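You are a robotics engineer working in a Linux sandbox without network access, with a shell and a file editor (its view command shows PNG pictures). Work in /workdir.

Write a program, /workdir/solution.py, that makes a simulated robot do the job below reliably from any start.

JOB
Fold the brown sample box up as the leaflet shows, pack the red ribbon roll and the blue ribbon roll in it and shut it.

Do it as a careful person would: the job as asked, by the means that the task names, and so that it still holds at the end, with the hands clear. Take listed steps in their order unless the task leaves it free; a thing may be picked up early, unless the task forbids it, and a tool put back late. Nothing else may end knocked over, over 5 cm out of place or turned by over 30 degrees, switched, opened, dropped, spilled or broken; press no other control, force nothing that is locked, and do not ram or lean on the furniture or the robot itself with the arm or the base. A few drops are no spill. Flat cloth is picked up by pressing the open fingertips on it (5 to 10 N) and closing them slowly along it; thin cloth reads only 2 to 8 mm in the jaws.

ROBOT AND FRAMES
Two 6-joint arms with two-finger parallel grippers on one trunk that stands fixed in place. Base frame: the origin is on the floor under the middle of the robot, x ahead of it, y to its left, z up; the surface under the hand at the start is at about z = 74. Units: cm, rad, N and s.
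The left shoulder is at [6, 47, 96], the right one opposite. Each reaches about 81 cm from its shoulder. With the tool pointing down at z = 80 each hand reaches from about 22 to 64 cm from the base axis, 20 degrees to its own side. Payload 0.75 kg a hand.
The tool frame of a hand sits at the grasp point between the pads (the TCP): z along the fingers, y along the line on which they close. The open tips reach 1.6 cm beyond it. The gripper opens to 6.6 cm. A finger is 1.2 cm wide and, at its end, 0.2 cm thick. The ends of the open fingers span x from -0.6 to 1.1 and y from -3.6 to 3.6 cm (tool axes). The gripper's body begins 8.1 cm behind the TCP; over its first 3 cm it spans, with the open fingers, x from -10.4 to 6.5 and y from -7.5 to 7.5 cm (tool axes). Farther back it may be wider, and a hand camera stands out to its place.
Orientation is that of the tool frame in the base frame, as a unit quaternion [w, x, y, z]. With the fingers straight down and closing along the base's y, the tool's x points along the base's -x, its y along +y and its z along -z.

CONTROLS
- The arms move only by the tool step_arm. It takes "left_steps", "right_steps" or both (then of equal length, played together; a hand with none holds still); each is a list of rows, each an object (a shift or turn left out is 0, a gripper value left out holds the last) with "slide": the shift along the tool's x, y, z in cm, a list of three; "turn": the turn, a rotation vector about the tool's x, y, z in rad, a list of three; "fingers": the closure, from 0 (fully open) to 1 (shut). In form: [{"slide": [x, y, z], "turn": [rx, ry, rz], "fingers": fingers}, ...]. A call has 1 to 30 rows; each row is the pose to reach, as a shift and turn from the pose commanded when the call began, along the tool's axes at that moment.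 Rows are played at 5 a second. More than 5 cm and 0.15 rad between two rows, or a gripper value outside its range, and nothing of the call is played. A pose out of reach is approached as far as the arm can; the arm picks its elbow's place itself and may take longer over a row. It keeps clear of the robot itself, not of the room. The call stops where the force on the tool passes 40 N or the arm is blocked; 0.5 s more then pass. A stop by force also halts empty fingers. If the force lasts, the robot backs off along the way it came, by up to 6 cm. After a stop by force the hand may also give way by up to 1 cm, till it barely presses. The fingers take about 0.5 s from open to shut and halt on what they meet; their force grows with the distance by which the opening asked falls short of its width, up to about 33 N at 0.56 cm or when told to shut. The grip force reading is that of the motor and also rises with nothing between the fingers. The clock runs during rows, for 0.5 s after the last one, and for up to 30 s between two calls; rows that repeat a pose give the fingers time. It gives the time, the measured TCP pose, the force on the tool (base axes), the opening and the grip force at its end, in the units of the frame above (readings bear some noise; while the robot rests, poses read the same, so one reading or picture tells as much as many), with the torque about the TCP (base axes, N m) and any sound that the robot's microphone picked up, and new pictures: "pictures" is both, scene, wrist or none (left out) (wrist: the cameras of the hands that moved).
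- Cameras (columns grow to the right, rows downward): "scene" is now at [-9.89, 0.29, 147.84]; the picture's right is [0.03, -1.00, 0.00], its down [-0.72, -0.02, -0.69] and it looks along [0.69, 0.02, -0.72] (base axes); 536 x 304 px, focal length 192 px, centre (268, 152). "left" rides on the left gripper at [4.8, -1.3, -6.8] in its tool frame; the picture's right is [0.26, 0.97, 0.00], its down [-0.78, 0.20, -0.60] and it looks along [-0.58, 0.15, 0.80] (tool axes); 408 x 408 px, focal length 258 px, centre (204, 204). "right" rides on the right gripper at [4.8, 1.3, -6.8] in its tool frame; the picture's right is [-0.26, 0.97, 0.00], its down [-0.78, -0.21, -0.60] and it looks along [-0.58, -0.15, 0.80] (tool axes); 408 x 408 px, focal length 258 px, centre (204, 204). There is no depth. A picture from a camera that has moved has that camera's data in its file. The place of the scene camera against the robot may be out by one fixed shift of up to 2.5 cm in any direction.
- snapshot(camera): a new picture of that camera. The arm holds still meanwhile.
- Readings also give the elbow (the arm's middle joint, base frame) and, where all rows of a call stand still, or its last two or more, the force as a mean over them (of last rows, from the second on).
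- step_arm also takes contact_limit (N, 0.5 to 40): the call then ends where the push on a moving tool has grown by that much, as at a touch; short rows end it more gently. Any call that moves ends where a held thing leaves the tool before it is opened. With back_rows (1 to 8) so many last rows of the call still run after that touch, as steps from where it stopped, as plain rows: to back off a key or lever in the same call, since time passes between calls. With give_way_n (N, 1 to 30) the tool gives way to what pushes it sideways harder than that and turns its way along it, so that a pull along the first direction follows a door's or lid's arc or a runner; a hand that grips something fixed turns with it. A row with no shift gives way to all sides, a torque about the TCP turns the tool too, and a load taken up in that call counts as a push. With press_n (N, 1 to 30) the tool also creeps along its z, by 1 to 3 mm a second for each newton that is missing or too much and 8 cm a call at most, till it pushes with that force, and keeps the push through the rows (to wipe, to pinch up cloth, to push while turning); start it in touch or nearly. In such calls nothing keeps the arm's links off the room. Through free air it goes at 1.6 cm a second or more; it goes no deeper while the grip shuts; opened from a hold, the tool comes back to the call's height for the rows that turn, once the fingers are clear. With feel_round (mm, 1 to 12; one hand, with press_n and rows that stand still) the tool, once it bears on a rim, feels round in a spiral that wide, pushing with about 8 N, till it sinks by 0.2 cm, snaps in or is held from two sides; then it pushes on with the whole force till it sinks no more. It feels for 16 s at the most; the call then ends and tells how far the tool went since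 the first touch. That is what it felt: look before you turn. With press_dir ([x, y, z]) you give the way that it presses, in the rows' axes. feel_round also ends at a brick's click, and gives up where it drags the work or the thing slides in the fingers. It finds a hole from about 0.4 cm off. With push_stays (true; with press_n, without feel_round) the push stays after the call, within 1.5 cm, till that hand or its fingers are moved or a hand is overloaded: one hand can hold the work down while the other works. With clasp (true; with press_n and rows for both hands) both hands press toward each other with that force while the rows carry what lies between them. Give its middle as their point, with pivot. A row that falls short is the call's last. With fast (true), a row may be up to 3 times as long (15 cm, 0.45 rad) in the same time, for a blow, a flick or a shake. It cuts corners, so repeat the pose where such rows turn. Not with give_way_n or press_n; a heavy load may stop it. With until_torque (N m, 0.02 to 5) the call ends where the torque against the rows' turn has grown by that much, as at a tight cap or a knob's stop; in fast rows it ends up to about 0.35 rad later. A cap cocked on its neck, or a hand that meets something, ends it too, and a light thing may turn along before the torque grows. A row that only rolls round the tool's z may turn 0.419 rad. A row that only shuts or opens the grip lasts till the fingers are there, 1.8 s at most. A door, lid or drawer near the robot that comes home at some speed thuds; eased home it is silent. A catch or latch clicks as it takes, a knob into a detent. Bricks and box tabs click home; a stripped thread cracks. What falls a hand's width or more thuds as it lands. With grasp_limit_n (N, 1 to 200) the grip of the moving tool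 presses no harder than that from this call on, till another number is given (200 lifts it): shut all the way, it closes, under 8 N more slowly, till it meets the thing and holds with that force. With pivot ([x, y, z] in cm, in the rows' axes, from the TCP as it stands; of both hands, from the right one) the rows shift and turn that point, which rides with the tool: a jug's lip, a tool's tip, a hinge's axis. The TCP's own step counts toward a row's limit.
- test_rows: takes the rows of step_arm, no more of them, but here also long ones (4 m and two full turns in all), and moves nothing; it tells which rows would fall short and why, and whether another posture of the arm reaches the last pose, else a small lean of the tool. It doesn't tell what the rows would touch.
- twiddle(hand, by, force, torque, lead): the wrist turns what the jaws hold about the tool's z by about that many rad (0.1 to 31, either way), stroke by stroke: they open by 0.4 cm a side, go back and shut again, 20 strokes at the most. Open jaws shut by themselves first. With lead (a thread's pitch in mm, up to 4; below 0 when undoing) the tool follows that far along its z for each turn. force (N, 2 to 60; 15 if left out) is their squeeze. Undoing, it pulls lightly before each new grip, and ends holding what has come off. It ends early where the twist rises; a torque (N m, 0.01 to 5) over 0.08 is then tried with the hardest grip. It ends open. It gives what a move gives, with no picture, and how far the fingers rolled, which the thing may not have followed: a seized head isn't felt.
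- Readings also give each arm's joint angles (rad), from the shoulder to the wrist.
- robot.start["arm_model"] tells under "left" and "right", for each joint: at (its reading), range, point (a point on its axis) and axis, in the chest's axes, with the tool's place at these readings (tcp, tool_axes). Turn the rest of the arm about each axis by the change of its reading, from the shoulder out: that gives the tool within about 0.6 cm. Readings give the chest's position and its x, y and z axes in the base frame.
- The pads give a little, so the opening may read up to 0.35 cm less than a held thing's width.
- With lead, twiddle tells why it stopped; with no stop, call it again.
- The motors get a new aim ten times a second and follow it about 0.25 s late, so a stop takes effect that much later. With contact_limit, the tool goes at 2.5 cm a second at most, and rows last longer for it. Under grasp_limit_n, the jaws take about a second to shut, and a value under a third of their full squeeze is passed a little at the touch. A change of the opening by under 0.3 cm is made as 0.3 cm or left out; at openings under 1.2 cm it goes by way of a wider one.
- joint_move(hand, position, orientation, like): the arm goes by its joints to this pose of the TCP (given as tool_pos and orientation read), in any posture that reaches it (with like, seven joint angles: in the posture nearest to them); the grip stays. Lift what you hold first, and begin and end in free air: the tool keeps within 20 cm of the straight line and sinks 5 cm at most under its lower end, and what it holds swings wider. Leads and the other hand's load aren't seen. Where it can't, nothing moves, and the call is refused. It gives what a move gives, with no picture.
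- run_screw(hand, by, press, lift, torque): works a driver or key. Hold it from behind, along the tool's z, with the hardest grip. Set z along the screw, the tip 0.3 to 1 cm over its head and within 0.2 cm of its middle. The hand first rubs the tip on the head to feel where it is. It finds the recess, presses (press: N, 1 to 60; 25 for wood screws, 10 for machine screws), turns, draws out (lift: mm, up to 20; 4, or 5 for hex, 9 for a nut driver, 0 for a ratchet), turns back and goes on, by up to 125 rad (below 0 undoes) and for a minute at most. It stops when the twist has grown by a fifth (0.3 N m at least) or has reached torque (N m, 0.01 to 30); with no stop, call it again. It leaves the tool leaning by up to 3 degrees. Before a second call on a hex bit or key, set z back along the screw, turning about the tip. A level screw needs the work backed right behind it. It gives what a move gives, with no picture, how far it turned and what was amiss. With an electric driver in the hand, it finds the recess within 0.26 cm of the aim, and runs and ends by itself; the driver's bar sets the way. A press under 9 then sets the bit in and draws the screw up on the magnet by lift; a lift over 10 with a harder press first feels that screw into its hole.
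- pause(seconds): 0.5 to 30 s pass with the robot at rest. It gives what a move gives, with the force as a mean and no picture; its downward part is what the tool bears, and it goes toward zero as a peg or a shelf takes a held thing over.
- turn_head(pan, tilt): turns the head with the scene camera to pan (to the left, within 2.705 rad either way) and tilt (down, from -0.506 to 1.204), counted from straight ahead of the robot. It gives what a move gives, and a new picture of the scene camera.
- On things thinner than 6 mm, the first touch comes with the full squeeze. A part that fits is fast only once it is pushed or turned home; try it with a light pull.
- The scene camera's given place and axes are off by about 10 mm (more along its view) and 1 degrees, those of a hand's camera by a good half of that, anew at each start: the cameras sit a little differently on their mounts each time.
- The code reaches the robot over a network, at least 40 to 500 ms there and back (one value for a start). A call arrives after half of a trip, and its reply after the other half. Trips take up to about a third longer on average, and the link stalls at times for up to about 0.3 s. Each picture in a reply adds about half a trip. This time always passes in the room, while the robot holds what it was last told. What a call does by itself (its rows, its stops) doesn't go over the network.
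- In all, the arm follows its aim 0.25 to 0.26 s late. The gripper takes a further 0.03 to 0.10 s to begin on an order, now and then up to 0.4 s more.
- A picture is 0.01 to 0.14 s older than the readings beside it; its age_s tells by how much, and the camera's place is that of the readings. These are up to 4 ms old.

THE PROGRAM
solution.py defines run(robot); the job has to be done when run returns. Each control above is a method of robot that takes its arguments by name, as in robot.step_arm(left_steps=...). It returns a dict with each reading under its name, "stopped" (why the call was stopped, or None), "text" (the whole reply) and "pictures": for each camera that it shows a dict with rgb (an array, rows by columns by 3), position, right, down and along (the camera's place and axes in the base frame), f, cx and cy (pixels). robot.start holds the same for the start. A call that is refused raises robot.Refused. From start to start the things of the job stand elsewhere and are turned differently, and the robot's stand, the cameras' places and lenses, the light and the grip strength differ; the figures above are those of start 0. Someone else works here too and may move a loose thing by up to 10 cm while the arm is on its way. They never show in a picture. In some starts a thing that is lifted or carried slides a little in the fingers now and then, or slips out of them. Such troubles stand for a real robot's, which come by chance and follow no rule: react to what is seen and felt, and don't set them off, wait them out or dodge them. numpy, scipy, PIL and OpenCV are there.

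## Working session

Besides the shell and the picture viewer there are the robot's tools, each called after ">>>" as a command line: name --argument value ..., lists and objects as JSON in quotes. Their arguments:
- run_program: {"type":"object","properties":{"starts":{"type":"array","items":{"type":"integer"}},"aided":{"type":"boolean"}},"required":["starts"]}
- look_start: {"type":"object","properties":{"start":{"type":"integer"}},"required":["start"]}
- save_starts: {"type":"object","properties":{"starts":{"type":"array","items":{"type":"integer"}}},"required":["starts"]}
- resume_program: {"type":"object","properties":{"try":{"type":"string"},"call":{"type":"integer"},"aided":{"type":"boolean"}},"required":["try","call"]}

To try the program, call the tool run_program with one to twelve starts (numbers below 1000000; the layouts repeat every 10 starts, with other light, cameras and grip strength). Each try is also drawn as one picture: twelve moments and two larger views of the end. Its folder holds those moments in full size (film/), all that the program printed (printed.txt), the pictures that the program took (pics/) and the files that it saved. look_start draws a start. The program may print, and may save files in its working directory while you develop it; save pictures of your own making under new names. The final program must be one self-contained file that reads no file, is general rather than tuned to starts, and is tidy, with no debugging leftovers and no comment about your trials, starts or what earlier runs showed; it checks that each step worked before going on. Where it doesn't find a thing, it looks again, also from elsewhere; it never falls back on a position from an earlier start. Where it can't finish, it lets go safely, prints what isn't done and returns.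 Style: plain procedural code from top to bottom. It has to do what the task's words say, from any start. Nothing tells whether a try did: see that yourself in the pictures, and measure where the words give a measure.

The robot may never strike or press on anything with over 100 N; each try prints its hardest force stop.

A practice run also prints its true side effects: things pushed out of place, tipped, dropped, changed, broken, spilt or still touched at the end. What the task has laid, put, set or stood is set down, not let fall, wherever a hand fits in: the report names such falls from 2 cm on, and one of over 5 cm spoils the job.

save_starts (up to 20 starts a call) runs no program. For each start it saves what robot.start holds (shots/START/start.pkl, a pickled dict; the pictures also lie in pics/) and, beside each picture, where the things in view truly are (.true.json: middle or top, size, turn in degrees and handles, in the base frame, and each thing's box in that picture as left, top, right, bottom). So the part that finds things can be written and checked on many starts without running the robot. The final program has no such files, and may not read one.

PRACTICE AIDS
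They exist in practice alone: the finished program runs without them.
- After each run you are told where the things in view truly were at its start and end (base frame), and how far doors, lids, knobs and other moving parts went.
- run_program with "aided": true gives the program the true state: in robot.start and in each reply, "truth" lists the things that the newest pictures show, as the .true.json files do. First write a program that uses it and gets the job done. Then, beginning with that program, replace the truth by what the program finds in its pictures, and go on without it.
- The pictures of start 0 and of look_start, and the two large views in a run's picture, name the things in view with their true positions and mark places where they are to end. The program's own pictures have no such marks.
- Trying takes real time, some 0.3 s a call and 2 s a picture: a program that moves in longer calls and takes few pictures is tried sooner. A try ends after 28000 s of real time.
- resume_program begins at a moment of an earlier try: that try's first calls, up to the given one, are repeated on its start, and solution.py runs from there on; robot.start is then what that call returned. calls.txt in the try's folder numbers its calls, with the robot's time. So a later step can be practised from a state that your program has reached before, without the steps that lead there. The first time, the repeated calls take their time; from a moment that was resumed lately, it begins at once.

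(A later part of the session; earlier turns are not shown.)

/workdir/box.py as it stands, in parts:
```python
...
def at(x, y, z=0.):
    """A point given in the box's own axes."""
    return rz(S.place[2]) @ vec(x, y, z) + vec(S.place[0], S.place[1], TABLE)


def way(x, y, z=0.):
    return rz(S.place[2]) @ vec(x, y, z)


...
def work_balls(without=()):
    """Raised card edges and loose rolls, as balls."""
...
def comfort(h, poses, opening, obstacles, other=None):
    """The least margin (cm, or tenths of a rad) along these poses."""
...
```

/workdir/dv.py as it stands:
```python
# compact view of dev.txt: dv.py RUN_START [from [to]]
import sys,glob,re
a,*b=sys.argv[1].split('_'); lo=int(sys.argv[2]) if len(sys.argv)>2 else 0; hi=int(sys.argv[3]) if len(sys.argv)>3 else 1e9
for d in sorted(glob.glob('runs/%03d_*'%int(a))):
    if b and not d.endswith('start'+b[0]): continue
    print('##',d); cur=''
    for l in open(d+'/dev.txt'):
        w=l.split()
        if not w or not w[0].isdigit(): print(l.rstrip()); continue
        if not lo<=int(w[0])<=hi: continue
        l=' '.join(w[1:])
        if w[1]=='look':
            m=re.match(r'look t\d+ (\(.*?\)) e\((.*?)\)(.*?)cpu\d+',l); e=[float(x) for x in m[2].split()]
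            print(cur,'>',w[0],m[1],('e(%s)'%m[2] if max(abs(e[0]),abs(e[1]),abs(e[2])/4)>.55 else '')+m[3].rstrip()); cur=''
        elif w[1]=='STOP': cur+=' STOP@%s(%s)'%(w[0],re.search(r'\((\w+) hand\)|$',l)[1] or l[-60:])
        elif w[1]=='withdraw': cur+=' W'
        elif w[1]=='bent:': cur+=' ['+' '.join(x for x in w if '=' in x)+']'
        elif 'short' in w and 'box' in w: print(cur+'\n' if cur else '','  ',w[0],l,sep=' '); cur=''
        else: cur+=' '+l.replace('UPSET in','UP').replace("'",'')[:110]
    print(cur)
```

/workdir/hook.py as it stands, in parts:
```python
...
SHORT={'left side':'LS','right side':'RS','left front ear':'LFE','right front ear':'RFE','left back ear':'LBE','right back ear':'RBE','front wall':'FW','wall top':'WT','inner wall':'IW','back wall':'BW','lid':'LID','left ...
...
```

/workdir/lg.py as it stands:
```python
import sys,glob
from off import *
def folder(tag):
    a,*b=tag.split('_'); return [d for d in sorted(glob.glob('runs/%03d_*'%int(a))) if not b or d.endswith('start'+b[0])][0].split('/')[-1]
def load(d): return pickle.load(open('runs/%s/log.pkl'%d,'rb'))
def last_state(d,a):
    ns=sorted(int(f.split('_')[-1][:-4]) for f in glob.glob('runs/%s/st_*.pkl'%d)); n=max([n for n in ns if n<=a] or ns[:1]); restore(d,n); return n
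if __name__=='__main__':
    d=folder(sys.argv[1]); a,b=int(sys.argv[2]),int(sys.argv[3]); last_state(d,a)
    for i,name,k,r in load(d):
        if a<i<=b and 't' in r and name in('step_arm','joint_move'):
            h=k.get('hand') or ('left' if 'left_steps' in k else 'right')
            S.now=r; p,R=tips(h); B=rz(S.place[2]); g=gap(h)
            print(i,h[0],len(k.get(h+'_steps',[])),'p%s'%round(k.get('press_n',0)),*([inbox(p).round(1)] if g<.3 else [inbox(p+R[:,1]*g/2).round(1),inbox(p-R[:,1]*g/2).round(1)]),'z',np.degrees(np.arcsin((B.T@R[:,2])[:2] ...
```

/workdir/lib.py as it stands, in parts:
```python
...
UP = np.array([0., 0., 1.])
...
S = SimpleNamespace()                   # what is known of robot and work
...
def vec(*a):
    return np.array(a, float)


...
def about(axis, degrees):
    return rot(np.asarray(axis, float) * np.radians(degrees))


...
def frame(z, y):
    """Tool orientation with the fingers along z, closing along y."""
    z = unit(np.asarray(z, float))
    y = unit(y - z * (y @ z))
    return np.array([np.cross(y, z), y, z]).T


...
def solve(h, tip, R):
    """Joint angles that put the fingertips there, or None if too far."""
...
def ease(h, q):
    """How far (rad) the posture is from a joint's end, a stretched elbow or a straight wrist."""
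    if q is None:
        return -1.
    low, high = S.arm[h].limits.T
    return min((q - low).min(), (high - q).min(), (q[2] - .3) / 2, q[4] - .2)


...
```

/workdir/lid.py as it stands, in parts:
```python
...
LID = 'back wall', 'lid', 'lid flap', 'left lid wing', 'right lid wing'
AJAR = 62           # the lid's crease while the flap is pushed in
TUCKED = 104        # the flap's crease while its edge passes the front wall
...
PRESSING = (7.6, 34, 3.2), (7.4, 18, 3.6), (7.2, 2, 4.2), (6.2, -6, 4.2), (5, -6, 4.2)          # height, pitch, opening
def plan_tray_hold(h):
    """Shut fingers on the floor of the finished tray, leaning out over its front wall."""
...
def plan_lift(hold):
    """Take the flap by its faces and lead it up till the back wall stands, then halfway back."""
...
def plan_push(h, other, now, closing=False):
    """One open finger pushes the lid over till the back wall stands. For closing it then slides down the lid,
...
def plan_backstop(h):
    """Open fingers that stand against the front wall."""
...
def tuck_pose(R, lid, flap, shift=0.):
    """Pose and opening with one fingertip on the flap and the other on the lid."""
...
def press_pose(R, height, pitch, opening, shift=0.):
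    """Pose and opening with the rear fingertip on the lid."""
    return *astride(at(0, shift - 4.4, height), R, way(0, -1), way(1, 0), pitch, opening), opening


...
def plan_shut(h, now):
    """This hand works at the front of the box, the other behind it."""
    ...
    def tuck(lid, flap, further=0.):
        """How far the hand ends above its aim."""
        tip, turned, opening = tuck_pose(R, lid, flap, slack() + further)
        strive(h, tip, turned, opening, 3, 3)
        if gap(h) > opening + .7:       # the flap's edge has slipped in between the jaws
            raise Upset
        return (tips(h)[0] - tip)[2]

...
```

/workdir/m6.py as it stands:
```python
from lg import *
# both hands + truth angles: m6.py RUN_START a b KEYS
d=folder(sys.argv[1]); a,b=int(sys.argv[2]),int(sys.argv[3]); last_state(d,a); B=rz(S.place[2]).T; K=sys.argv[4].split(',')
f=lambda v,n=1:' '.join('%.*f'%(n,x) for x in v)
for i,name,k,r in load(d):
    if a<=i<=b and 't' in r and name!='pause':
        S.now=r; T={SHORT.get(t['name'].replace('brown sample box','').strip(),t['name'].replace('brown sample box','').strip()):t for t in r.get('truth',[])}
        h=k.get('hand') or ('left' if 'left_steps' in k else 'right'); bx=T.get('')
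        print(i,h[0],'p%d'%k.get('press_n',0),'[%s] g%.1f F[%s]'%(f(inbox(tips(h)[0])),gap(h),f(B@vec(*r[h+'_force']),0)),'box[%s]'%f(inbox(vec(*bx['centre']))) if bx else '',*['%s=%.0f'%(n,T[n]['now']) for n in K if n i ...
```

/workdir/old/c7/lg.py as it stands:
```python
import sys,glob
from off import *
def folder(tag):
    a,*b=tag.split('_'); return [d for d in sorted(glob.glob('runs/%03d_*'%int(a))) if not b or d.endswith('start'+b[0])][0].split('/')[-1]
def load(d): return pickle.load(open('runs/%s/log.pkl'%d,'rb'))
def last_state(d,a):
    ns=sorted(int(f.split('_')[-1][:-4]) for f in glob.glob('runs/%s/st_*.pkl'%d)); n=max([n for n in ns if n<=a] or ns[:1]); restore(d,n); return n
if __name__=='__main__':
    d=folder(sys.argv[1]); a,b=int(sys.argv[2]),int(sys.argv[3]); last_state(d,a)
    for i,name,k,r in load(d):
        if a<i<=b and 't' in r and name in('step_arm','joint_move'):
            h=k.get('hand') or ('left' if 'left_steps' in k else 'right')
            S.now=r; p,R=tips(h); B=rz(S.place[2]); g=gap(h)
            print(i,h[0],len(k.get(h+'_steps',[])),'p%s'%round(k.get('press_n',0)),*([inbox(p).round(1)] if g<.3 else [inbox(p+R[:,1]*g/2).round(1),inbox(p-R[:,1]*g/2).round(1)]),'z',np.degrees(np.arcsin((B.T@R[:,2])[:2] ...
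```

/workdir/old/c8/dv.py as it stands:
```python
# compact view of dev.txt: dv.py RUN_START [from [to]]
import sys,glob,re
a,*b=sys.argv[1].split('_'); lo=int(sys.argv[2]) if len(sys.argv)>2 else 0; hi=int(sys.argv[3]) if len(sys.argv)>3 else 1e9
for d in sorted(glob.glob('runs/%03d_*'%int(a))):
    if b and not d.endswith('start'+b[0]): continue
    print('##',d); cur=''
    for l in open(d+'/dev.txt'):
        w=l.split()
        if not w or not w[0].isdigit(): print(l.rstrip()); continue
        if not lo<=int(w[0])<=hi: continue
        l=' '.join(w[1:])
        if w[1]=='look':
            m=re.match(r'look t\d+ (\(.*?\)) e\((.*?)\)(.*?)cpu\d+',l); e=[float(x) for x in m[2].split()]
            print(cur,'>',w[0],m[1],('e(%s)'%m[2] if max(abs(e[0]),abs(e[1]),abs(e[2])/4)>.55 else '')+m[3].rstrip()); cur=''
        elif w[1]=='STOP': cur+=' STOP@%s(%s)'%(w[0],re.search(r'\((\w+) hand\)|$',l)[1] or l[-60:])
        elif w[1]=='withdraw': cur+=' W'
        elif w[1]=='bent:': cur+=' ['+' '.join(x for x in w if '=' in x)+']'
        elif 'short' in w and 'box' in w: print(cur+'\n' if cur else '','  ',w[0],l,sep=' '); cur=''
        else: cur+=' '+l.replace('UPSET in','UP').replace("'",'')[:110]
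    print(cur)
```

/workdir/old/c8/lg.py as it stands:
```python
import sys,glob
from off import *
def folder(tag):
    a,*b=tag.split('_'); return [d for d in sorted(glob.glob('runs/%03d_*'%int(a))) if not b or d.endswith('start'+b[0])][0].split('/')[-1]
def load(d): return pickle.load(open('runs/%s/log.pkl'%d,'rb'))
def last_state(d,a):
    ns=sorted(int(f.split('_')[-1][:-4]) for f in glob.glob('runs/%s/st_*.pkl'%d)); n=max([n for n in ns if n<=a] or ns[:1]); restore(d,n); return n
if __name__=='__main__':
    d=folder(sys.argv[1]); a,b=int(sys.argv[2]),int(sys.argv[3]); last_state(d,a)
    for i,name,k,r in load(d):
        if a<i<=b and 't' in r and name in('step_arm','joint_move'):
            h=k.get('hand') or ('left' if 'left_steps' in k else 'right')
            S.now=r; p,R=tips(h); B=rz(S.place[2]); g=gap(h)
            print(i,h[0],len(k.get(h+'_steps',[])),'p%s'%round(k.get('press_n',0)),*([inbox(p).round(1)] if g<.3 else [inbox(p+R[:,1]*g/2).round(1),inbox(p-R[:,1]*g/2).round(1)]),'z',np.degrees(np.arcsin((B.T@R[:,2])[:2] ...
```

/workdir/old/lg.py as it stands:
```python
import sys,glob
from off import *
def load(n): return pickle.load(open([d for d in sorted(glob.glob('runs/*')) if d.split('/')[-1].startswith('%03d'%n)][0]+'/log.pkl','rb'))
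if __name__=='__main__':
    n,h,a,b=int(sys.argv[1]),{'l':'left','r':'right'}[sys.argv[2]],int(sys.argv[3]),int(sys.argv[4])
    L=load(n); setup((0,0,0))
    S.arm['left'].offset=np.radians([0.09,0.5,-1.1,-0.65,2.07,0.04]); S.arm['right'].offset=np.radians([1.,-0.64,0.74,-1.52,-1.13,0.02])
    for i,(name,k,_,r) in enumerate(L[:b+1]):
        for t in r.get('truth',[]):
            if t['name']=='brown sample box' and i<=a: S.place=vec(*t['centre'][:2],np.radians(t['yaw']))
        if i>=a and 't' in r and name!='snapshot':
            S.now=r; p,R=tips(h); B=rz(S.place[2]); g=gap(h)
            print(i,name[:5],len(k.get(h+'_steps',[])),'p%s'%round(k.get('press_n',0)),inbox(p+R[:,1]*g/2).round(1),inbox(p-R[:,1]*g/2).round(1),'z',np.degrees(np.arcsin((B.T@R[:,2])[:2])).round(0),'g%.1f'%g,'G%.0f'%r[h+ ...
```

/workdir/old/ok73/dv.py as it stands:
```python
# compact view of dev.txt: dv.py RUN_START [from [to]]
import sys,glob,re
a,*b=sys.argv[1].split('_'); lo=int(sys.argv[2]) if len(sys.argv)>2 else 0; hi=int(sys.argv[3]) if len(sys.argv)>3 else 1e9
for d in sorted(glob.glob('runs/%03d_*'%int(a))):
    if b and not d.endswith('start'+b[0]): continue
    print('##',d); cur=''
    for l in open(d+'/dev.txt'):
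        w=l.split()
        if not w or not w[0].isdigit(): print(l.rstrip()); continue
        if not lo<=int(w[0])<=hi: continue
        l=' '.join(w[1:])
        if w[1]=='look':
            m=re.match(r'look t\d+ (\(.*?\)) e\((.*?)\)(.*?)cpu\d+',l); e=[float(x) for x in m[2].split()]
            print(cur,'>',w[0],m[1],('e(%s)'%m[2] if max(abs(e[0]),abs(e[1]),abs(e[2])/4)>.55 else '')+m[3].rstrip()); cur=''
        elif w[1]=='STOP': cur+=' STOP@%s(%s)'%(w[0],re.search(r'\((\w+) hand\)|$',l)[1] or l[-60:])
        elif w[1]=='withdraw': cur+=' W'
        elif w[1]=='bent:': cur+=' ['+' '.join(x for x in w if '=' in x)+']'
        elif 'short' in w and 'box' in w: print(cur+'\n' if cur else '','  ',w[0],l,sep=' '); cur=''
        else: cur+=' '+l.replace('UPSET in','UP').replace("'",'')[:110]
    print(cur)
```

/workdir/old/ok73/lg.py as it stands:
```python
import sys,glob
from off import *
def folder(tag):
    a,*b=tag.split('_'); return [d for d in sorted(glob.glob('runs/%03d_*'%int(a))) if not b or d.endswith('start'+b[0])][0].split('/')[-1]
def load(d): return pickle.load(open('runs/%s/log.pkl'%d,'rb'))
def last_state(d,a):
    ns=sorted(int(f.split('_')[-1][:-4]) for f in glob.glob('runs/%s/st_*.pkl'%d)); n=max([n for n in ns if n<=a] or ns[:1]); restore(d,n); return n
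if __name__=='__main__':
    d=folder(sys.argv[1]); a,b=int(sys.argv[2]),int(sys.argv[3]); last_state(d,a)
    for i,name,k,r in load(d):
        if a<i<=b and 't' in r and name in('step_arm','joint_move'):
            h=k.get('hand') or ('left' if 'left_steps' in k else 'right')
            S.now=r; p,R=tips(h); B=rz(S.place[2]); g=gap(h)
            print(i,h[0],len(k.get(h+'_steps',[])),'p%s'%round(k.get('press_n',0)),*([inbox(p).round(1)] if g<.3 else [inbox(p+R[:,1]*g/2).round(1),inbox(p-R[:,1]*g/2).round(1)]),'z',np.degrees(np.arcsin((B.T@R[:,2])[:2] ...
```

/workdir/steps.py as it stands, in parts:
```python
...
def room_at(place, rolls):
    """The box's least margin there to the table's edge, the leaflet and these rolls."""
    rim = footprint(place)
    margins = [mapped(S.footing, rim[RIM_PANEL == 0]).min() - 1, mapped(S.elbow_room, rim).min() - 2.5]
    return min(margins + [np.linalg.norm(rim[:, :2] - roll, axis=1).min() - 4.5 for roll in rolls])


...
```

```bash
cd /workdir && python m6.py 75_22 1125 1149 BW,LID,FL | cut -c1-110; echo; python m6.py 75_23 1025 1068 BW,LID,FL| cut -c1-110; echo; python m6.py 75_27 1201 1275 BW,LID,FL| cut -c1-110
```

```text
1126 l p0 [0.1 -11.8 12.8] g6.6 F[6 -3 1] box[-0.1 1.2 0.1] BW=28 LID=28 FL=49  
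1128 l p0 [-0.0 -8.9 3.8] g5.0 F[5 -5 3] box[-0.1 1.2 0.1] BW=28 LID=28 FL=49  
1129 r p0 [0.0 30.7 16.3] g6.6 F[6 1 1] box[-0.1 1.2 0.1] BW=28 LID=28 FL=49  
1130 r p0 [0.1 25.8 8.4] g6.6 F[6 3 1] box[-0.1 1.2 0.1] BW=28 LID=28 FL=49  
1131 r p0 [0.0 18.3 13.7] g6.6 F[1 2 -5] box[-0.1 1.1 0.1] BW=38 LID=38 FL=49  
1132 r p0 [-0.1 12.9 14.8] g6.6 F[8 6 0] box[-0.2 1.0 0.1] BW=52 LID=44 FL=49  
1133 r p0 [-0.2 8.4 11.7] g6.6 F[7 5 2] box[-0.2 1.0 0.1] BW=61 LID=58 FL=49  
1134 r p0 [-0.6 8.1 9.9] g6.6 F[0 2 11] box[-0.3 0.9 0.1] BW=63 LID=61 FL=49  
1135 r p0 [-0.7 8.1 9.6] g6.6 F[1 4 16] box[-0.3 0.9 0.1] BW=64 LID=61 FL=49  
1136 r p0 [-1.0 7.3 9.3] g6.6 F[8 9 30] box[-0.5 0.6 0.1] BW=66 LID=60 FL=49  
1137 r p0 [-1.1 7.1 9.3] g6.6 F[7 9 34] box[-0.5 0.6 0.1] BW=66 LID=60 FL=49  
1138 r p0 [-1.4 6.7 9.2] g6.6 F[-7 -3 0] box[-0.9 0.3 0.1] BW=67 LID=59 FL=49 STOP 
1139 l p0 [-0.8 -9.3 3.7] g6.5 F[-0 -1 1] box[-0.9 0.3 0.1] BW=67 LID=59 FL=49  
1140 l p0 [-0.7 -11.5 14.7] g6.5 F[0 0 -5] box[-0.9 0.3 0.1] BW=67 LID=59 FL=49  
1141 r p0 [-1.3 6.8 9.2] g6.6 F[-5 -3 0] box[-0.9 0.3 0.1] BW=67 LID=59 FL=49  
1142 r p0 [-1.0 9.9 19.9] g6.6 F[1 0 -4] box[-0.8 -5.0 0.1] BW=36 LID=33 FL=50  
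1143 r p0 [-0.9 9.9 35.7] g6.6 F[0 -2 -4] box[-0.8 -5.0 0.1] BW=32 LID=31 FL=50  
1144 r p0 [11.9 40.1 25.1] g6.6 F[-6 2 -1] box[-0.8 -5.0 0.1] BW=32 LID=31 FL=50  
1145 l p0 [9.7 -26.7 23.0] g6.5 F[-5 1 0] box[-0.8 -5.0 0.1] BW=32 LID=31 FL=50  

1028 l p0 [0.1 -11.7 12.9] g6.6 F[8 -4 1] box[0.2 0.3 0.1] BW=27 LID=19 FL=50  
1030 l p0 [-0.0 -8.9 3.9] g5.2 F[6 -3 3] box[0.2 0.3 0.1] BW=27 LID=19 FL=50  
1031 r p0 [-0.0 32.7 14.0] g6.4 F[7 1 1] box[0.2 0.3 0.1] BW=27 LID=19 FL=50  
1032 r p0 [0.0 27.6 5.9] g6.4 F[6 2 2] box[0.2 0.3 0.1] BW=27 LID=19 FL=50  
1033 r p0 [0.0 21.1 12.6] g6.4 F[-0 1 -5] box[0.2 0.3 0.1] BW=38 LID=27 FL=50  
1034 r p0 [0.0 15.5 14.8] g6.4 F[7 5 -0] box[0.2 0.3 0.2] BW=55 LID=29 FL=50  
1035 r p0 [-0.1 10.2 14.5] g6.4 F[7 6 1] box[0.2 0.3 0.1] BW=68 LID=37 FL=50  
1036 r p0 [-0.2 8.3 11.5] g6.4 F[7 5 2] box[0.2 0.3 0.1] BW=75 LID=41 FL=50  
1037 r p0 [0.0 8.2 8.7] g6.4 F[-2 0 4] box[0.2 0.3 0.1] BW=80 LID=42 FL=50  
1038 r p0 [-0.0 7.9 6.1] g6.4 F[-0 -0 4] box[0.2 0.3 0.1] BW=89 LID=42 FL=50  
1039 r p0 [-0.5 7.4 5.8] g6.4 F[7 8 3] box[-0.1 0.2 0.1] BW=90 LID=46 FL=50  
1040 r p0 [-0.5 7.2 5.9] g6.4 F[3 6 2] box[-0.1 0.2 0.1] BW=90 LID=48 FL=50  
1041 r p0 [-0.2 6.0 6.1] g6.4 F[6 8 4] box[-0.1 0.2 0.1] BW=90 LID=54 FL=50  
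1042 l p0 [0.1 -15.8 7.7] g5.2 F[-7 2 -6] box[0.3 -0.3 0.1] BW=90 LID=53 FL=50  
1043 l p0 [0.0 -1.6 20.4] g4.9 F[12 -12 -3] box[2.6 -8.7 0.1] BW=55 LID=24 FL=63  
1044 l p0 [0.0 -2.2 18.1] g4.9 F[-13 13 2] box[2.6 -8.9 0.1] BW=54 LID=24 FL=63  
1045 l p0 [0.1 -4.4 15.4] g4.9 F[-12 10 0] box[2.6 -8.9 0.1] BW=54 LID=24 FL=63  
1046 l p0 [0.1 -5.6 12.6] g4.9 F[-11 10 -2] box[2.6 -8.9 0.1] BW=54 LID=24 FL=63  
1047 l p0 [0.1 -5.7 11.7] g4.6 F[-2 1 3] box[2.6 -8.9 0.1] BW=54 LID=24 FL=63  
1048 l p0 [0.0 -5.8 11.1] g4.3 F[-10 9 -1] box[2.6 -8.9 0.1] BW=53 LID=24 FL=63  
1049 l p0 [0.2 -5.4 11.0] g3.7 F[-5 4 -2] box[2.6 -8.9 0.1] BW=53 LID=24 FL=63  
1050 l p0 [0.1 -5.5 9.9] g3.4 F[-8 6 -3] box[2.6 -8.9 0.1] BW=53 LID=24 FL=63  
1051 l p0 [0.1 -5.9 8.4] g3.4 F[-0 1 3] box[2.6 -8.9 0.1] BW=53 LID=24 FL=63  
1052 l p0 [0.1 -6.2 6.9] g3.4 F[-1 1 2] box[2.6 -8.9 0.1] BW=53 LID=24 FL=63  
1053 l p0 [0.2 -6.3 6.7] g3.4 F[1 -1 -5] box[2.6 -8.9 0.1] BW=53 LID=24 FL=63  
1054 l p0 [0.2 -6.8 6.9] g3.7 F[8 -7 2] box[2.6 -8.9 0.1] BW=53 LID=24 FL=63  
1055 l p0 [0.0 -7.3 7.2] g4.3 F[9 -8 0] box[2.6 -8.9 0.1] BW=53 LID=24 FL=63  
1056 l p0 [0.1 -7.2 6.4] g4.3 F[10 -9 -0] box[2.6 -8.9 0.1] BW=53 LID=24 FL=63  
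1057 l p0 [-0.1 -7.1 5.2] g4.3 F[-3 0 2] box[2.6 -8.9 0.1] BW=53 LID=24 FL=63  
1058 r p0 [0.4 11.5 14.8] g6.4 F[-8 -5 -3] box[2.6 -8.9 0.1] BW=46 LID=24 FL=63  
1059 l p0 [-0.0 -10.3 13.9] g4.3 F[-11 10 -1] box[2.6 -8.9 0.1] BW=46 LID=24 FL=63  
1061 r p0 [0.5 11.7 30.9] g6.4 F[0 -1 -4] box[2.6 -8.9 0.1] BW=46 LID=24 FL=63  
1062 r p0 [11.2 38.9 25.1] g6.4 F[-6 1 -2] box[2.6 -8.9 0.1] BW=46 LID=24 FL=63  
1063 l p0 [12.4 -28.1 23.1] g4.3 F[-5 -0 -2] box[2.6 -8.9 0.1] BW=46 LID=24 FL=63  
1064 l p0 [12.5 -28.2 23.0] g6.6 F[-3 0 -1] box[2.6 -8.9 0.1] BW=46 LID=24 FL=63  

1202 l p0 [-0.1 -11.8 12.9] g6.5 F[7 -4 1] box[0.1 -0.2 0.1] BW=28 FL=48  
1204 l p0 [0.1 -8.8 3.9] g5.2 F[7 -3 3] box[0.1 -0.2 0.1] BW=28 LID=28 FL=48  
1205 r p0 [0.0 31.0 16.0] g6.6 F[6 2 1] box[0.1 -0.2 0.1] BW=28 LID=28 FL=48  
1206 r p0 [-0.1 25.8 8.1] g6.6 F[6 3 2] box[0.1 -0.2 0.1] BW=28 LID=28 FL=48  
1207 r p0 [0.1 18.6 13.5] g6.6 F[1 1 -4] box[0.1 -0.2 0.1] BW=37 LID=38 FL=48  
1208 r p0 [0.0 13.1 14.9] g6.6 F[7 7 -1] box[0.0 -0.3 0.2] BW=52 LID=43 FL=48  
1209 r p0 [-0.2 8.5 11.6] g6.6 F[6 6 2] box[0.0 -0.3 0.1] BW=63 LID=56 FL=48  
1210 r p0 [-0.2 8.1 9.7] g6.6 F[1 1 9] box[-0.1 -0.3 0.1] BW=63 LID=61 FL=48  
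1211 r p0 [-0.3 8.0 9.5] g6.6 F[7 7 14] box[-0.1 -0.3 0.1] BW=63 LID=61 FL=48  
1212 r p0 [-1.1 7.2 8.7] g6.6 F[4 8 27] box[-0.7 -0.9 0.1] BW=65 LID=60 FL=48  
1213 r p0 [-1.1 7.1 8.6] g6.6 F[0 4 29] box[-0.7 -0.9 0.1] BW=66 LID=60 FL=48  
1214 r p0 [-1.4 6.7 8.6] g6.6 F[13 18 30] box[-0.8 -1.1 0.1] BW=67 LID=60 FL=48  
1215 r p0 [-1.5 6.6 8.7] g6.6 F[5 12 27] box[-0.9 -1.2 0.1] BW=68 LID=59 FL=48  
1216 r p0 [-1.8 6.1 8.5] g6.6 F[11 20 27] box[-1.3 -1.5 0.1] BW=69 LID=59 FL=48  
1217 r p0 [-1.8 6.0 8.6] g6.6 F[-4 5 20] box[-1.3 -1.6 0.1] BW=70 LID=58 FL=48  
1218 l p0 [0.3 -15.8 7.8] g5.2 F[-8 2 -4] box[-1.3 -1.6 0.1] BW=71 LID=58 FL=48  
1219 l p0 [0.5 -15.9 7.9] g6.5 F[-5 1 -3] box[-1.3 -1.6 0.1] BW=72 LID=57 FL=48  
1220 l p0 [0.1 -18.5 19.4] g6.5 F[1 -0 -4] box[-1.3 -1.6 0.1] BW=74 LID=57 FL=48  
1221 r p0 [-1.4 6.0 7.5] g6.6 F[-4 1 12] box[-1.2 -1.6 0.1] BW=74 LID=56 FL=48  
1222 r p0 [0.8 8.3 15.3] g6.6 F[0 1 -6] box[-0.2 -6.7 0.1] BW=49 LID=38 FL=48  
1223 r p0 [11.1 39.3 25.1] g6.6 F[-5 1 -1] box[-0.2 -6.7 0.1] BW=34 LID=30 FL=48  
1224 l p0 [15.6 -27.6 23.0] g6.5 F[-4 -1 -0] box[-0.2 -6.7 0.1] BW=34 LID=30 FL=48  
1229 l p0 [-0.7 -18.3 12.9] g6.5 F[8 -2 1] box[-0.2 -6.7 0.1] BW=34 LID=30  
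1231 l p0 [-0.7 -15.2 4.0] g4.9 F[8 -2 2] box[-0.2 -6.7 0.1] BW=34 LID=30  
1232 r p0 [1.0 22.3 18.2] g6.6 F[6 3 0] box[-0.2 -6.7 0.1] BW=34 LID=30 FL=48  
1233 r p0 [0.8 17.4 10.1] g6.6 F[7 4 2] box[-0.2 -6.7 0.1] BW=34 LID=30 FL=48  
1234 r p0 [0.4 9.9 14.2] g6.6 F[8 7 1] box[-0.2 -6.7 0.1] BW=47 LID=36 FL=48  
1235 r p0 [0.1 5.2 14.4] g6.6 F[7 8 -1] box[-0.2 -6.8 0.1] BW=58 LID=43 FL=48  
1236 r p0 [-0.1 1.9 11.7] g6.6 F[7 7 2] box[-0.2 -6.7 0.1] BW=66 LID=53 FL=48  
1237 r p0 [0.1 1.6 9.1] g6.6 F[-0 -1 6] box[-0.2 -6.8 0.1] BW=67 LID=58 FL=48  
1238 r p0 [-0.6 0.9 8.5] g6.6 F[2 3 16] box[-0.5 -7.0 0.1] BW=69 LID=58 FL=48  
1239 r p0 [-0.7 0.4 8.4] g6.6 F[1 2 24] box[-0.6 -7.0 0.1] BW=71 LID=58 FL=48  
1240 r p0 [-1.0 0.0 8.1] g6.6 F[9 12 25] box[-0.8 -7.2 0.1] BW=73 LID=57 FL=48  
1241 r p0 [-1.0 -0.1 8.1] g6.4 F[9 14 25] box[-0.9 -7.3 0.1] BW=73 LID=57 FL=48  
1242 r p0 [-1.0 -1.4 7.9] g6.4 F[5 6 20] box[-0.9 -7.3 0.1] BW=86 LID=77 FL=48  
1243 r p0 [-0.9 -1.1 8.0] g6.4 F[-8 -6 12] box[-0.8 -7.2 0.6] BW=86 LID=79 FL=48  
1244 l p0 [-0.8 -22.4 7.9] g4.9 F[-7 2 -4] box[-0.8 -7.2 0.6] BW=86 LID=79 FL=48  
1245 l p0 [-0.3 -8.0 20.4] g4.9 F[12 -7 -2] box[-0.7 -7.1 0.4] BW=86 LID=79 FL=48  
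1246 l p0 [-0.4 -8.7 18.3] g4.9 F[-12 8 2] box[-0.6 -7.1 0.4] BW=86 LID=79 FL=48  
1247 l p0 [-0.5 -11.1 15.4] g4.9 F[-11 8 0] box[-0.6 -7.1 0.3] BW=86 LID=79 FL=48  
1248 l p0 [-0.6 -12.2 13.0] g4.6 F[-5 3 2] box[-0.6 -7.0 0.2] BW=86 LID=79 FL=48  
1249 l p0 [-0.6 -12.3 11.6] g4.6 F[-1 1 4] box[-0.5 -7.0 0.2] BW=86 LID=79 FL=48  
1250 l p0 [-0.6 -12.2 11.0] g4.1 F[-10 6 -2] box[-0.5 -7.0 0.1] BW=86 LID=79 FL=48  
1251 l p0 [-0.6 -12.0 10.9] g3.8 F[-10 5 -3] box[-0.5 -7.0 0.1] BW=86 LID=79 FL=48  
1252 l p0 [-0.6 -12.2 9.9] g3.5 F[-1 1 3] box[-0.5 -7.0 0.1] BW=86 LID=79 FL=48  
1253 l p0 [-0.6 -12.7 8.3] g3.5 F[-2 0 4] box[-0.5 -6.9 0.2] BW=87 LID=84 FL=48  
1254 l p0 [-0.5 -13.0 7.3] g3.5 F[-0 -1 7] box[-0.4 -6.9 0.1] BW=87 LID=88 FL=45  
1255 l p0 [-0.8 -13.2 6.7] g3.2 F[1 -2 -4] box[-0.5 -6.8 0.1] BW=87 LID=88 FL=42  
1256 l p0 [-0.5 -13.4 6.8] g3.5 F[9 -4 2] box[-0.5 -6.8 0.1] BW=87 LID=88 FL=42  
1257 l p0 [-0.6 -13.9 7.0] g4.1 F[9 -5 0] box[-0.5 -6.8 0.1] BW=87 LID=88 FL=42  
1258 l p0 [-0.7 -13.9 6.5] g4.1 F[10 -7 2] box[-0.5 -6.8 0.1] BW=87 LID=88 FL=40  
1259 l p0 [-0.8 -13.8 5.8] g4.0 F[1 -0 10] box[-0.5 -6.8 0.1] BW=87 LID=91 FL=10  
1260 l p0 [-0.8 -13.9 5.7] g4.2 F[4 -4 14] box[-0.5 -6.8 0.1] BW=87 LID=92 FL=-8  
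1261 l p0 [-0.9 -14.2 5.7] g5.6 F[5 -6 15] box[-0.5 -6.7 0.1] BW=87 LID=92 FL=-8  
1262 l p0 [-0.6 -13.2 16.1] g5.7 F[0 -0 -4] box[-0.5 -6.7 0.1] BW=87 LID=91 FL=9  
1263 r p0 [-0.5 -1.1 7.8] g6.4 F[-2 -1 13] box[-0.5 -6.7 0.1] BW=87 LID=91 FL=10  
1264 r p0 [0.8 2.2 15.6] g6.6 F[-0 -0 -5] box[0.9 0.1 4.4] BW=85 LID=72 FL=16  
1265 r p0 [10.6 47.2 30.0] g6.6 F[-4 2 -1] box[24.0 40.3 25.8] BW=46 LID=61 FL=16  
1266 r p0 [11.1 39.4 24.9] g6.6 F[-6 3 -2] box[24.5 32.5 20.7] BW=46 LID=61 FL=16  
1267 l p0 [15.6 -27.5 23.1] g5.7 F[-5 1 -0] box[24.6 32.6 20.7] BW=46 LID=60 FL=16  
1268 l p0 [15.6 -27.6 23.0] g6.6 F[-5 -0 -0] box[24.6 32.6 20.7] BW=46 LID=60 FL=16  
1273 r p0 [11.3 39.3 29.7] g6.6 F[0 -0 -5] box[24.7 32.5 25.5] BW=47 LID=60 FL=16  
1274 r p0 [11.0 39.4 25.2] g6.6 F[-1 1 -4] box[5.8 22.0 8.0] BW=46 LID=50 FL=18  thud, thud
1275 l p0 [15.6 -27.5 22.9] g6.6 F[5 2 2] box[5.8 22.0 8.0] BW=46 LID=50 FL=18  
```

```bash
cd /workdir && python dv.py 75_20 | sed -E 's/ (WT|IW|LBE|RBE|LW|RW)=[-0-9\/]+//g; s/e\([-0-9. ]+\)//' | cut -c1-170 | tail -16 | head -9; cat > /tmp/q.py <<'E'
import sys; sys.path.insert(0,'/workdir')
from lg import *
d=folder('75_20'); last_state(d,1084); print(S.rolls, {SHORT[k]:round(v) for k,v in S.angles.items()})
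for pl in ((46,-2,171),(43,-2,180),(40,-2,180),(40,-8,180),(43,-5,180),(40,1,180),(43,4,180),(40,-5,170)):
    S.place=vec(pl[0],pl[1],np.radians(pl[2])); h='left'
    hold=plan_tray_hold(h); st=plan_shut(h,vec(33,17))
    print(pl,'room %.1f'%room_at(S.place,S.rolls.values()),'hold %.1f'%hold.margin,'lift %.1f'%plan_lift(hold).margin,'push %.1f'%plan_push('right',hold.balls,vec(20,15)).margin,'stop %.1f'%plan_backstop(h).margin,'close %.1f'%st.close.margin,'tuck %.1f'%(st.tuck.margin if hasattr(st,'tuck') else -9))
E
python /tmp/q.py; python m6.py 75_26 1204 1250 BW,LID,FL| cut -c1-110 | sed -n '4,14p;30,40p'
```

```text
 stroke lid flap > 987 (46.2 -0.2 177)  FL=28/22
 stroke lid flap > 1009 (47.5 1.6 174) 
 stroke lid flap > 1037 (48.0 1.5 173)  FL=58/76
 lift_lid carry [46. -2. 2.97] > 1050 (46.0 -1.7 171)  FL=63/76
 score -1.0 margin -1.0 left UP lift_lid [arrange:1219, feasible:2164, feasible:1094] W > 1054 (46.0 -1.7 171)  FL=63/76
 lift_lid carry [46. -2. 2.97] > 1067 (46.0 -1.9 171)  FL=63/76
 score -1.0 margin -1.0 left UP lift_lid [arrange:1219, feasible:2164, feasible:1094] W > 1071 (46.0 -1.9 171)  FL=63/76
 lift_lid carry [46. -2. 2.97] > 1084 (45.9 -1.8 171)  FL=63/76
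 score -1.0 margin -1.0 left UP lift_lid [arrange:1219, feasible:2164, feasible:1094] W > 1088 (45.8 -1.8 171)  FL=63/76
{'red': array([60.44, 22.52]), 'blue': array([ 62.51, -22.32])} {'FW': 90, 'WT': 90, 'IW': 90, 'BW': 0, 'LID': 0, 'FL': 63, 'RS': 90, 'RFE': 90, 'RBE': 73, 'RW': 99, 'LS': 90, 'LFE': 90, 'LBE': 71, 'LW': 93}
(46, -2, 171) room 1.8 hold 0.7 lift 1.5 push 1.5 stop 1.5 close 1.5 tuck -1.0
(43, -2, 180) room -2.0 hold 0.7 lift 1.5 push 1.5 stop 1.5 close 1.5 tuck -1.0
(40, -2, 180) room -3.8 hold 0.7 lift 1.5 push 1.5 stop 1.5 close 1.5 tuck 1.5
(40, -8, 180) room 1.2 hold 0.7 lift 1.5 push 1.5 stop 1.5 close 1.5 tuck -1.0
(43, -5, 180) room 1.2 hold 0.7 lift 1.5 push 1.5 stop 1.5 close 1.5 tuck -0.1
(40, 1, 180) room -6.0 hold 0.7 lift 1.5 push 1.5 stop 1.5 close 1.5 tuck 1.5
(43, 4, 180) room -6.0 hold 0.7 lift 1.5 push 1.5 stop 1.5 close 1.5 tuck 1.5
(40, -5, 170) room 0.0 hold 0.7 lift 1.5 push 1.5 stop 1.5 close 1.5 tuck -1.0
1209 r p0 [0.1 24.7 9.1] g6.6 F[5 4 0] box[-0.2 0.7 0.1] BW=31 LID=31 FL=50  
1210 r p0 [0.1 16.8 13.7] g6.5 F[5 6 0] box[-0.2 0.6 0.3] BW=44 LID=39 FL=50  
1211 r p0 [-0.0 11.5 13.8] g6.5 F[5 7 1] box[-0.1 0.0 0.1] BW=54 LID=49 FL=50  
1212 r p0 [-0.2 8.4 11.5] g6.6 F[5 7 3] box[-0.1 0.0 0.1] BW=60 LID=60 FL=50  
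1213 r p0 [-0.4 7.9 10.0] g6.6 F[0 2 12] box[-0.3 -0.2 0.1] BW=62 LID=61 FL=50  
1214 r p0 [-0.4 7.6 9.9] g6.6 F[2 5 17] box[-0.4 -0.2 0.1] BW=63 LID=61 FL=50  
1215 r p0 [-0.8 6.6 9.5] g6.6 F[6 10 32] box[-0.7 -0.6 0.1] BW=65 LID=60 FL=50  
1216 r p0 [-1.0 6.8 9.1] g6.6 F[5 9 32] box[-0.7 -0.6 0.1] BW=66 LID=60 FL=50  
1217 r p0 [-1.4 6.4 8.8] g6.6 F[11 21 31] box[-1.0 -1.0 0.1] BW=67 LID=60 FL=50  
1218 r p0 [-1.3 6.3 8.7] g6.6 F[8 21 33] box[-1.0 -1.0 0.1] BW=68 LID=59 FL=50  
1219 r p0 [-1.8 5.6 8.8] g6.6 F[10 22 29] box[-1.4 -1.6 0.1] BW=69 LID=59 FL=50  
1235 l p0 [-0.2 -6.0 10.5] g4.0 F[-8 6 -1] box[-1.6 -2.4 0.1] BW=84 LID=66 FL=-17  
1236 l p0 [-0.3 -5.6 11.1] g4.0 F[8 -5 1] box[-1.7 -2.4 0.1] BW=84 LID=64 FL=-12  
1237 l p0 [-0.4 -5.3 11.0] g4.0 F[8 -6 2] box[-1.7 -2.4 0.1] BW=84 LID=64 FL=-12  
1238 l p0 [-0.0 -4.7 10.7] g3.6 F[-8 6 -2] box[-1.6 -2.4 0.2] BW=83 LID=64 FL=-8  
1239 l p0 [0.1 -4.8 9.8] g3.4 F[-1 1 5] box[-1.6 -2.5 0.1] BW=84 LID=67 FL=-8  
1240 l p0 [0.0 -5.4 8.2] g3.4 F[-1 1 5] box[-1.6 -2.5 0.1] BW=85 LID=74 FL=-8  
1241 l p0 [-0.0 -5.8 6.9] g3.4 F[-2 1 4] box[-1.6 -2.5 0.1] BW=86 LID=79 FL=-8  
1242 l p0 [-0.2 -6.0 6.7] g3.1 F[1 -2 -1] box[-1.8 -2.4 0.1] BW=86 LID=82 FL=-34  
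1243 l p0 [-0.3 -6.3 7.1] g3.6 F[7 -6 6] box[-1.9 -2.4 0.1] BW=86 LID=81 FL=-53  
1244 l p0 [-0.4 -6.6 7.5] g4.2 F[7 -5 6] box[-1.9 -2.3 0.1] BW=86 LID=81 FL=-69  
1245 l p0 [-0.4 -6.6 7.4] g4.3 F[-5 1 7] box[-1.9 -2.3 0.1] BW=86 LID=82 FL=-70  
```

```bash
cd /workdir && python m6.py 75_28 1118 1138 BW,LID,FL| cut -c1-110;  python m6.py 75_25 1128 1150 BW,LID,FL| cut -c1-110; python m6.py 75_22 1057 1072 BW,LID,FL| cut -c1-110
```

```text
1118 l p0 [0.3 -15.7 7.9] g4.9 F[-5 2 -4] box[-0.1 -0.2 0.1] BW=90 LID=54 FL=60  
1119 l p0 [0.1 -1.7 20.4] g4.9 F[7 -7 -1] box[0.0 -0.2 0.1] BW=90 LID=54 FL=60  
1120 l p0 [-0.0 -1.9 18.3] g4.9 F[-1 1 4] box[0.0 -0.2 0.1] BW=90 LID=54 FL=60  
1121 l p0 [-0.1 -4.1 15.6] g4.9 F[-7 8 -0] box[0.0 -0.3 0.1] BW=90 LID=54 FL=60  
1122 l p0 [0.0 -5.3 12.6] g4.6 F[-0 1 4] box[0.0 -0.3 0.1] BW=90 LID=57 FL=64  
1123 l p0 [0.0 -5.6 11.4] g4.3 F[-0 -0 4] box[0.0 -0.3 0.1] BW=90 LID=60 FL=75  
1124 l p0 [-0.1 -5.4 11.2] g4.0 F[-7 6 -2] box[-0.1 -0.3 0.1] BW=90 LID=62 FL=85  
1125 l p0 [-0.2 -5.3 10.9] g3.8 F[-6 5 -2] box[-0.1 -0.3 0.1] BW=90 LID=63 FL=98  
1126 l p0 [-0.2 -5.5 9.7] g3.5 F[-2 -1 5] box[-0.2 -0.3 0.1] BW=89 LID=68 FL=108  
1127 l p0 [-0.2 -6.1 8.1] g3.5 F[-2 -0 5] box[-0.2 -0.3 0.1] BW=89 LID=75 FL=106  
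1128 l p0 [-0.2 -6.1 6.8] g3.5 F[-2 -1 3] box[-0.2 -0.3 0.1] BW=89 LID=81 FL=109  
1129 l p0 [-0.4 -6.2 6.6] g3.0 F[1 -3 -5] box[-0.3 -0.4 0.1] BW=87 LID=84 FL=104  
1130 l p0 [0.2 -6.3 6.9] g3.6 F[5 -6 2] box[-0.2 -0.4 0.1] BW=87 LID=84 FL=92  
1131 l p0 [0.2 -6.7 7.2] g4.1 F[6 -6 1] box[-0.2 -0.6 0.1] BW=87 LID=85 FL=92  
1132 l p0 [0.1 -6.7 6.6] g4.0 F[6 -7 2] box[-0.2 -0.6 0.1] BW=87 LID=89 FL=90  
1133 l p0 [0.1 -6.7 5.3] g4.0 F[0 -2 5] box[-0.1 -0.5 0.1] BW=88 LID=94 FL=86  
1134 r p0 [0.4 11.7 14.5] g6.4 F[-7 -5 -3] box[-0.1 -0.5 0.1] BW=88 LID=94 FL=86  
1135 l p0 [0.2 -9.8 14.2] g4.0 F[-7 7 -1] box[-0.1 -0.6 0.1] BW=88 LID=94 FL=86  
1137 r p0 [8.2 52.5 35.0] g6.4 F[-5 3 0] box[-0.1 -0.6 0.1] BW=88 LID=94 FL=86  
1138 r p0 [7.5 44.6 24.8] g6.4 F[-0 1 3] box[-0.1 -0.6 0.1] BW=88 LID=94 FL=86  
1128 r p0 [-0.5 6.3 6.0] g6.5 F[6 9 4] box[0.1 -0.5 0.1] BW=90 LID=55 FL=50  
1129 r p0 [-0.6 6.2 6.0] g6.5 F[-5 -1 1] box[0.1 -0.6 0.1] BW=90 LID=55 FL=50  
1130 l p0 [0.1 -15.8 7.9] g4.9 F[-8 2 -3] box[0.6 -1.2 0.1] BW=90 LID=54 FL=50  
1131 l p0 [-0.1 -1.5 20.8] g4.9 F[7 -5 -2] box[0.6 -1.2 0.1] BW=90 LID=54 FL=50  
1132 l p0 [0.0 -1.8 18.2] g4.9 F[-16 10 3] box[0.6 -1.2 0.1] BW=90 LID=54 FL=50  
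1133 l p0 [-0.0 -4.0 15.5] g4.9 F[-16 9 0] box[0.7 -1.2 0.1] BW=90 LID=54 FL=50  
1134 l p0 [0.1 -5.2 12.7] g4.6 F[-12 8 1] box[0.7 -1.2 0.1] BW=90 LID=57 FL=63  
1135 l p0 [0.1 -5.4 11.7] g4.6 F[-2 1 3] box[0.7 -1.2 0.1] BW=90 LID=60 FL=72  
1136 l p0 [-0.1 -5.4 11.3] g4.0 F[-8 5 -0] box[0.6 -1.3 0.1] BW=90 LID=61 FL=85  
1137 l p0 [-0.2 -5.2 11.0] g3.7 F[-10 4 -1] box[0.6 -1.3 0.1] BW=90 LID=62 FL=97  
1138 l p0 [-0.3 -5.4 10.2] g3.5 F[-8 0 0] box[0.5 -1.3 0.1] BW=89 LID=67 FL=105  
1139 l p0 [-0.3 -6.0 8.3] g3.5 F[-1 -1 4] box[0.5 -1.3 0.1] BW=89 LID=73 FL=105  
1140 l p0 [-0.1 -6.1 6.9] g3.5 F[-3 -1 3] box[0.6 -1.3 0.1] BW=88 LID=79 FL=106  
1141 l p0 [-0.3 -6.5 6.8] g3.1 F[-0 -2 -4] box[0.5 -1.2 0.1] BW=89 LID=80 FL=98  
1142 l p0 [-0.0 -6.5 7.0] g3.7 F[10 -5 3] box[0.5 -1.4 0.1] BW=87 LID=82 FL=92  
1143 l p0 [-0.0 -6.6 7.4] g4.0 F[10 -7 2] box[0.5 -1.4 0.1] BW=87 LID=83 FL=92  
1144 l p0 [0.0 -6.8 6.7] g4.3 F[11 -9 2] box[0.5 -1.4 0.1] BW=87 LID=88 FL=90  
1145 l p0 [-0.1 -6.8 5.4] g4.3 F[-2 1 5] box[0.5 -1.4 0.1] BW=88 LID=93 FL=87  
1146 r p0 [0.4 11.8 14.6] g6.5 F[-6 -6 -3] box[0.5 -1.4 0.1] BW=88 LID=94 FL=86  
1147 l p0 [-0.1 -10.0 14.2] g4.3 F[-12 8 -1] box[0.5 -1.4 0.1] BW=88 LID=94 FL=86  
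1149 r p0 [9.5 50.1 35.0] g6.5 F[-5 3 1] box[0.5 -1.4 0.1] BW=88 LID=94 FL=86  
1150 r p0 [10.3 42.3 24.6] g6.5 F[-0 1 2] box[0.5 -1.4 0.1] BW=88 LID=94 FL=86  
1058 r p0 [-0.1 34.0 11.1] g6.6 F[6 1 1] box[-0.2 1.2 0.1] BW=19 LID=16 FL=49  
1059 r p0 [0.0 28.9 3.2] g6.0 F[6 2 3] box[-0.2 1.2 0.1] BW=19 LID=16 FL=49  
1060 r p0 [-0.1 23.2 11.1] g6.6 F[1 2 -6] box[-0.2 1.2 0.1] BW=22 LID=38 FL=49  
1061 r p0 [-0.0 16.8 14.4] g6.6 F[8 6 0] box[-0.2 1.2 0.1] BW=28 LID=58 FL=49  
1062 r p0 [-0.1 10.5 14.5] g6.6 F[7 7 0] box[-0.2 1.2 0.1] BW=57 LID=50 FL=49  
1063 r p0 [-1.0 6.7 12.4] g6.5 F[12 18 14] box[-0.7 0.9 0.1] BW=63 LID=61 FL=49  
1064 r p0 [-1.0 6.3 12.1] g6.6 F[3 11 19] box[-0.7 0.9 0.1] BW=66 LID=60 FL=49  
1065 r p0 [-0.9 20.3 13.1] g6.6 F[-8 -4 -2] box[-0.7 0.9 0.1] BW=35 LID=33 FL=49  
1066 l p6 [-0.5 1.5 0.7] g0.0 F[2 -1 15] box[-0.7 0.9 0.1] BW=35 LID=33 FL=49  
1067 l p0 [0.8 0.0 6.1] g0.0 F[-6 6 -4] box[0.2 0.0 0.1] BW=33 LID=32 FL=49  
1068 l p0 [0.9 -0.1 6.0] g0.0 F[-1 0 -4] box[0.2 0.0 0.1] BW=33 LID=32 FL=49  
1069 l p0 [11.1 -27.5 23.1] g0.0 F[-7 1 -1] box[0.2 0.0 0.1] BW=33 LID=32 FL=49  
1070 l p0 [11.2 -27.5 23.1] g6.6 F[-3 1 -1] box[0.2 0.0 0.1] BW=33 LID=32 FL=49  
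1071 r p0 [10.7 47.3 30.0] g6.6 F[-4 3 0] box[0.2 0.0 0.1] LID=28 FL=49  
1072 r p0 [10.6 39.5 25.1] g6.6 F[-4 3 -0] box[0.2 0.0 0.1] BW=28 LID=28 FL=49  
```

```bash
cd /workdir && cat > /tmp/q.py <<'E'
import sys; sys.path.insert(0,'/workdir')
from lg import *
d=folder('75_20'); last_state(d,1084); print(S.arm['left'].limits.T)
S.place=vec(40,-8,np.pi); h='left'
for tilt in (-15,0,15,30):
  for flip in (1,-1):
    R = about(way(0, 1), tilt) @ frame(-UP, way(0, flip))
    poses = [tuck_pose(R, 42, 25), tuck_pose(R, AJAR, 50), tuck_pose(R, 80, TUCKED), press_pose(R, *PRESSING[-1])]
    print(tilt,flip,[None if solve(h,*p[:2]) is None else round(10*ease(h,solve(h,*p[:2])),1) for p in poses])
for pl in ((40,-8,180),(43,2,180),(46,-2,171),(44,6,185)):
  S.place=vec(pl[0],pl[1],np.radians(pl[2])); h='right'
  for tilt in (-30,0,30):
    for flip in (1,-1):
      out=[]
      for y,z,lean in ((28,16,45),(28,16,60),(21,8.5,50),(21,8.5,60),(21,8.5,70),(11,11,60),(11,11,70),(6,10.5,70),(3.55,8.45,46)):
        R = about(way(-1, 0), lean) @ about(way(0, 1), tilt) @ frame(-UP, way(0, flip))
        out.append(round(comfort(h,[(at(0,y,z)+flip*R[:,1]*3.3,R)],6.6,work_balls(LID)),1))
      if max(out)>0: print(pl,tilt,flip,*out)
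E
python /tmp/q.py
```

```text
[[-3.05 -1.82  0.03 -3.05 -1.83 -3.05]
 [ 3.05  1.22  3.11  3.05  2.2   3.05]]
-15 1 [None, None, np.float64(-0.4), None]
-15 -1 [None, None, np.float64(3.4), None]
0 1 [None, np.float64(2.0), np.float64(1.2), None]
0 -1 [None, np.float64(1.6), np.float64(4.0), None]
15 1 [np.float64(0.4), np.float64(3.5), np.float64(0.7), np.float64(2.0)]
15 -1 [None, np.float64(3.4), np.float64(0.7), np.float64(1.8)]
30 1 [np.float64(2.5), np.float64(4.5), np.float64(0.6), np.float64(2.9)]
30 -1 [np.float64(2.4), np.float64(4.4), np.float64(0.5), np.float64(2.8)]
(40, -8, 180) -30 1 3.1 2.2 2.1 1.2 0.3 4.6 3.7 3.2 1.7
(40, -8, 180) -30 -1 3.0 2.1 2.0 1.2 0.3 4.3 3.5 3.0 3.4
(40, -8, 180) 0 1 3.5 2.4 3.3 2.2 1.0 6.1 4.2 3.7 5.1
(40, -8, 180) 0 -1 3.5 2.4 3.3 2.0 1.0 6.1 4.2 3.7 5.0
(40, -8, 180) 30 1 5.7 5.1 4.3 2.6 1.0 5.1 3.5 3.0 2.0
(40, -8, 180) 30 -1 5.1 3.9 4.7 2.9 1.2 5.4 3.7 3.2 2.4
(43, 2, 180) -30 1 2.3 3.7 3.2 2.9 1.2 2.9 2.4 1.7 -0.7
(43, 2, 180) -30 -1 5.6 3.7 3.7 2.6 1.0 2.8 2.2 1.4 1.5
(43, 2, 180) 0 1 4.3 4.7 5.6 3.6 1.7 5.9 4.2 3.7 2.0
(43, 2, 180) 0 -1 8.1 4.7 5.6 3.6 1.7 5.8 4.2 3.7 4.8
(43, 2, 180) 30 1 3.4 6.6 4.3 2.6 1.0 3.5 3.5 2.4 0.1
(43, 2, 180) 30 -1 3.4 6.7 4.7 2.9 1.2 3.8 3.7 2.7 0.7
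(46, -2, 171) -30 1 2.6 3.4 3.7 1.7 0.7 3.6 3.3 2.6 -0.5
(46, -2, 171) -30 -1 4.2 3.3 2.7 1.7 0.6 3.7 3.1 2.3 2.6
(46, -2, 171) 0 1 4.7 5.5 5.6 3.6 1.7 6.1 4.2 3.7 2.7
(46, -2, 171) 0 -1 5.5 3.5 5.6 3.6 1.7 6.1 4.2 3.7 3.9
(46, -2, 171) 30 1 3.0 5.1 3.6 2.6 1.0 1.5 1.8 0.7 1.1
(46, -2, 171) 30 -1 3.0 5.3 4.0 2.9 1.2 1.8 2.1 1.0 0.7
(44, 6, 185) -30 1 1.2 3.2 1.8 1.7 1.0 1.1 0.6 -0.6 -10.0
(44, 6, 185) -30 -1 4.0 3.3 2.0 1.4 0.7 0.7 0.2 -1.2 -10.0
(44, 6, 185) 0 1 3.4 5.7 5.4 3.6 1.7 4.8 4.0 3.4 0.5
(44, 6, 185) 0 -1 7.2 5.7 5.5 3.6 1.7 4.7 3.9 3.3 3.8
(44, 6, 185) 30 1 3.4 6.3 4.2 2.6 1.0 4.4 3.5 3.0 0.2
(44, 6, 185) 30 -1 3.4 6.3 4.2 2.9 1.2 4.4 3.7 3.2 0.1
```

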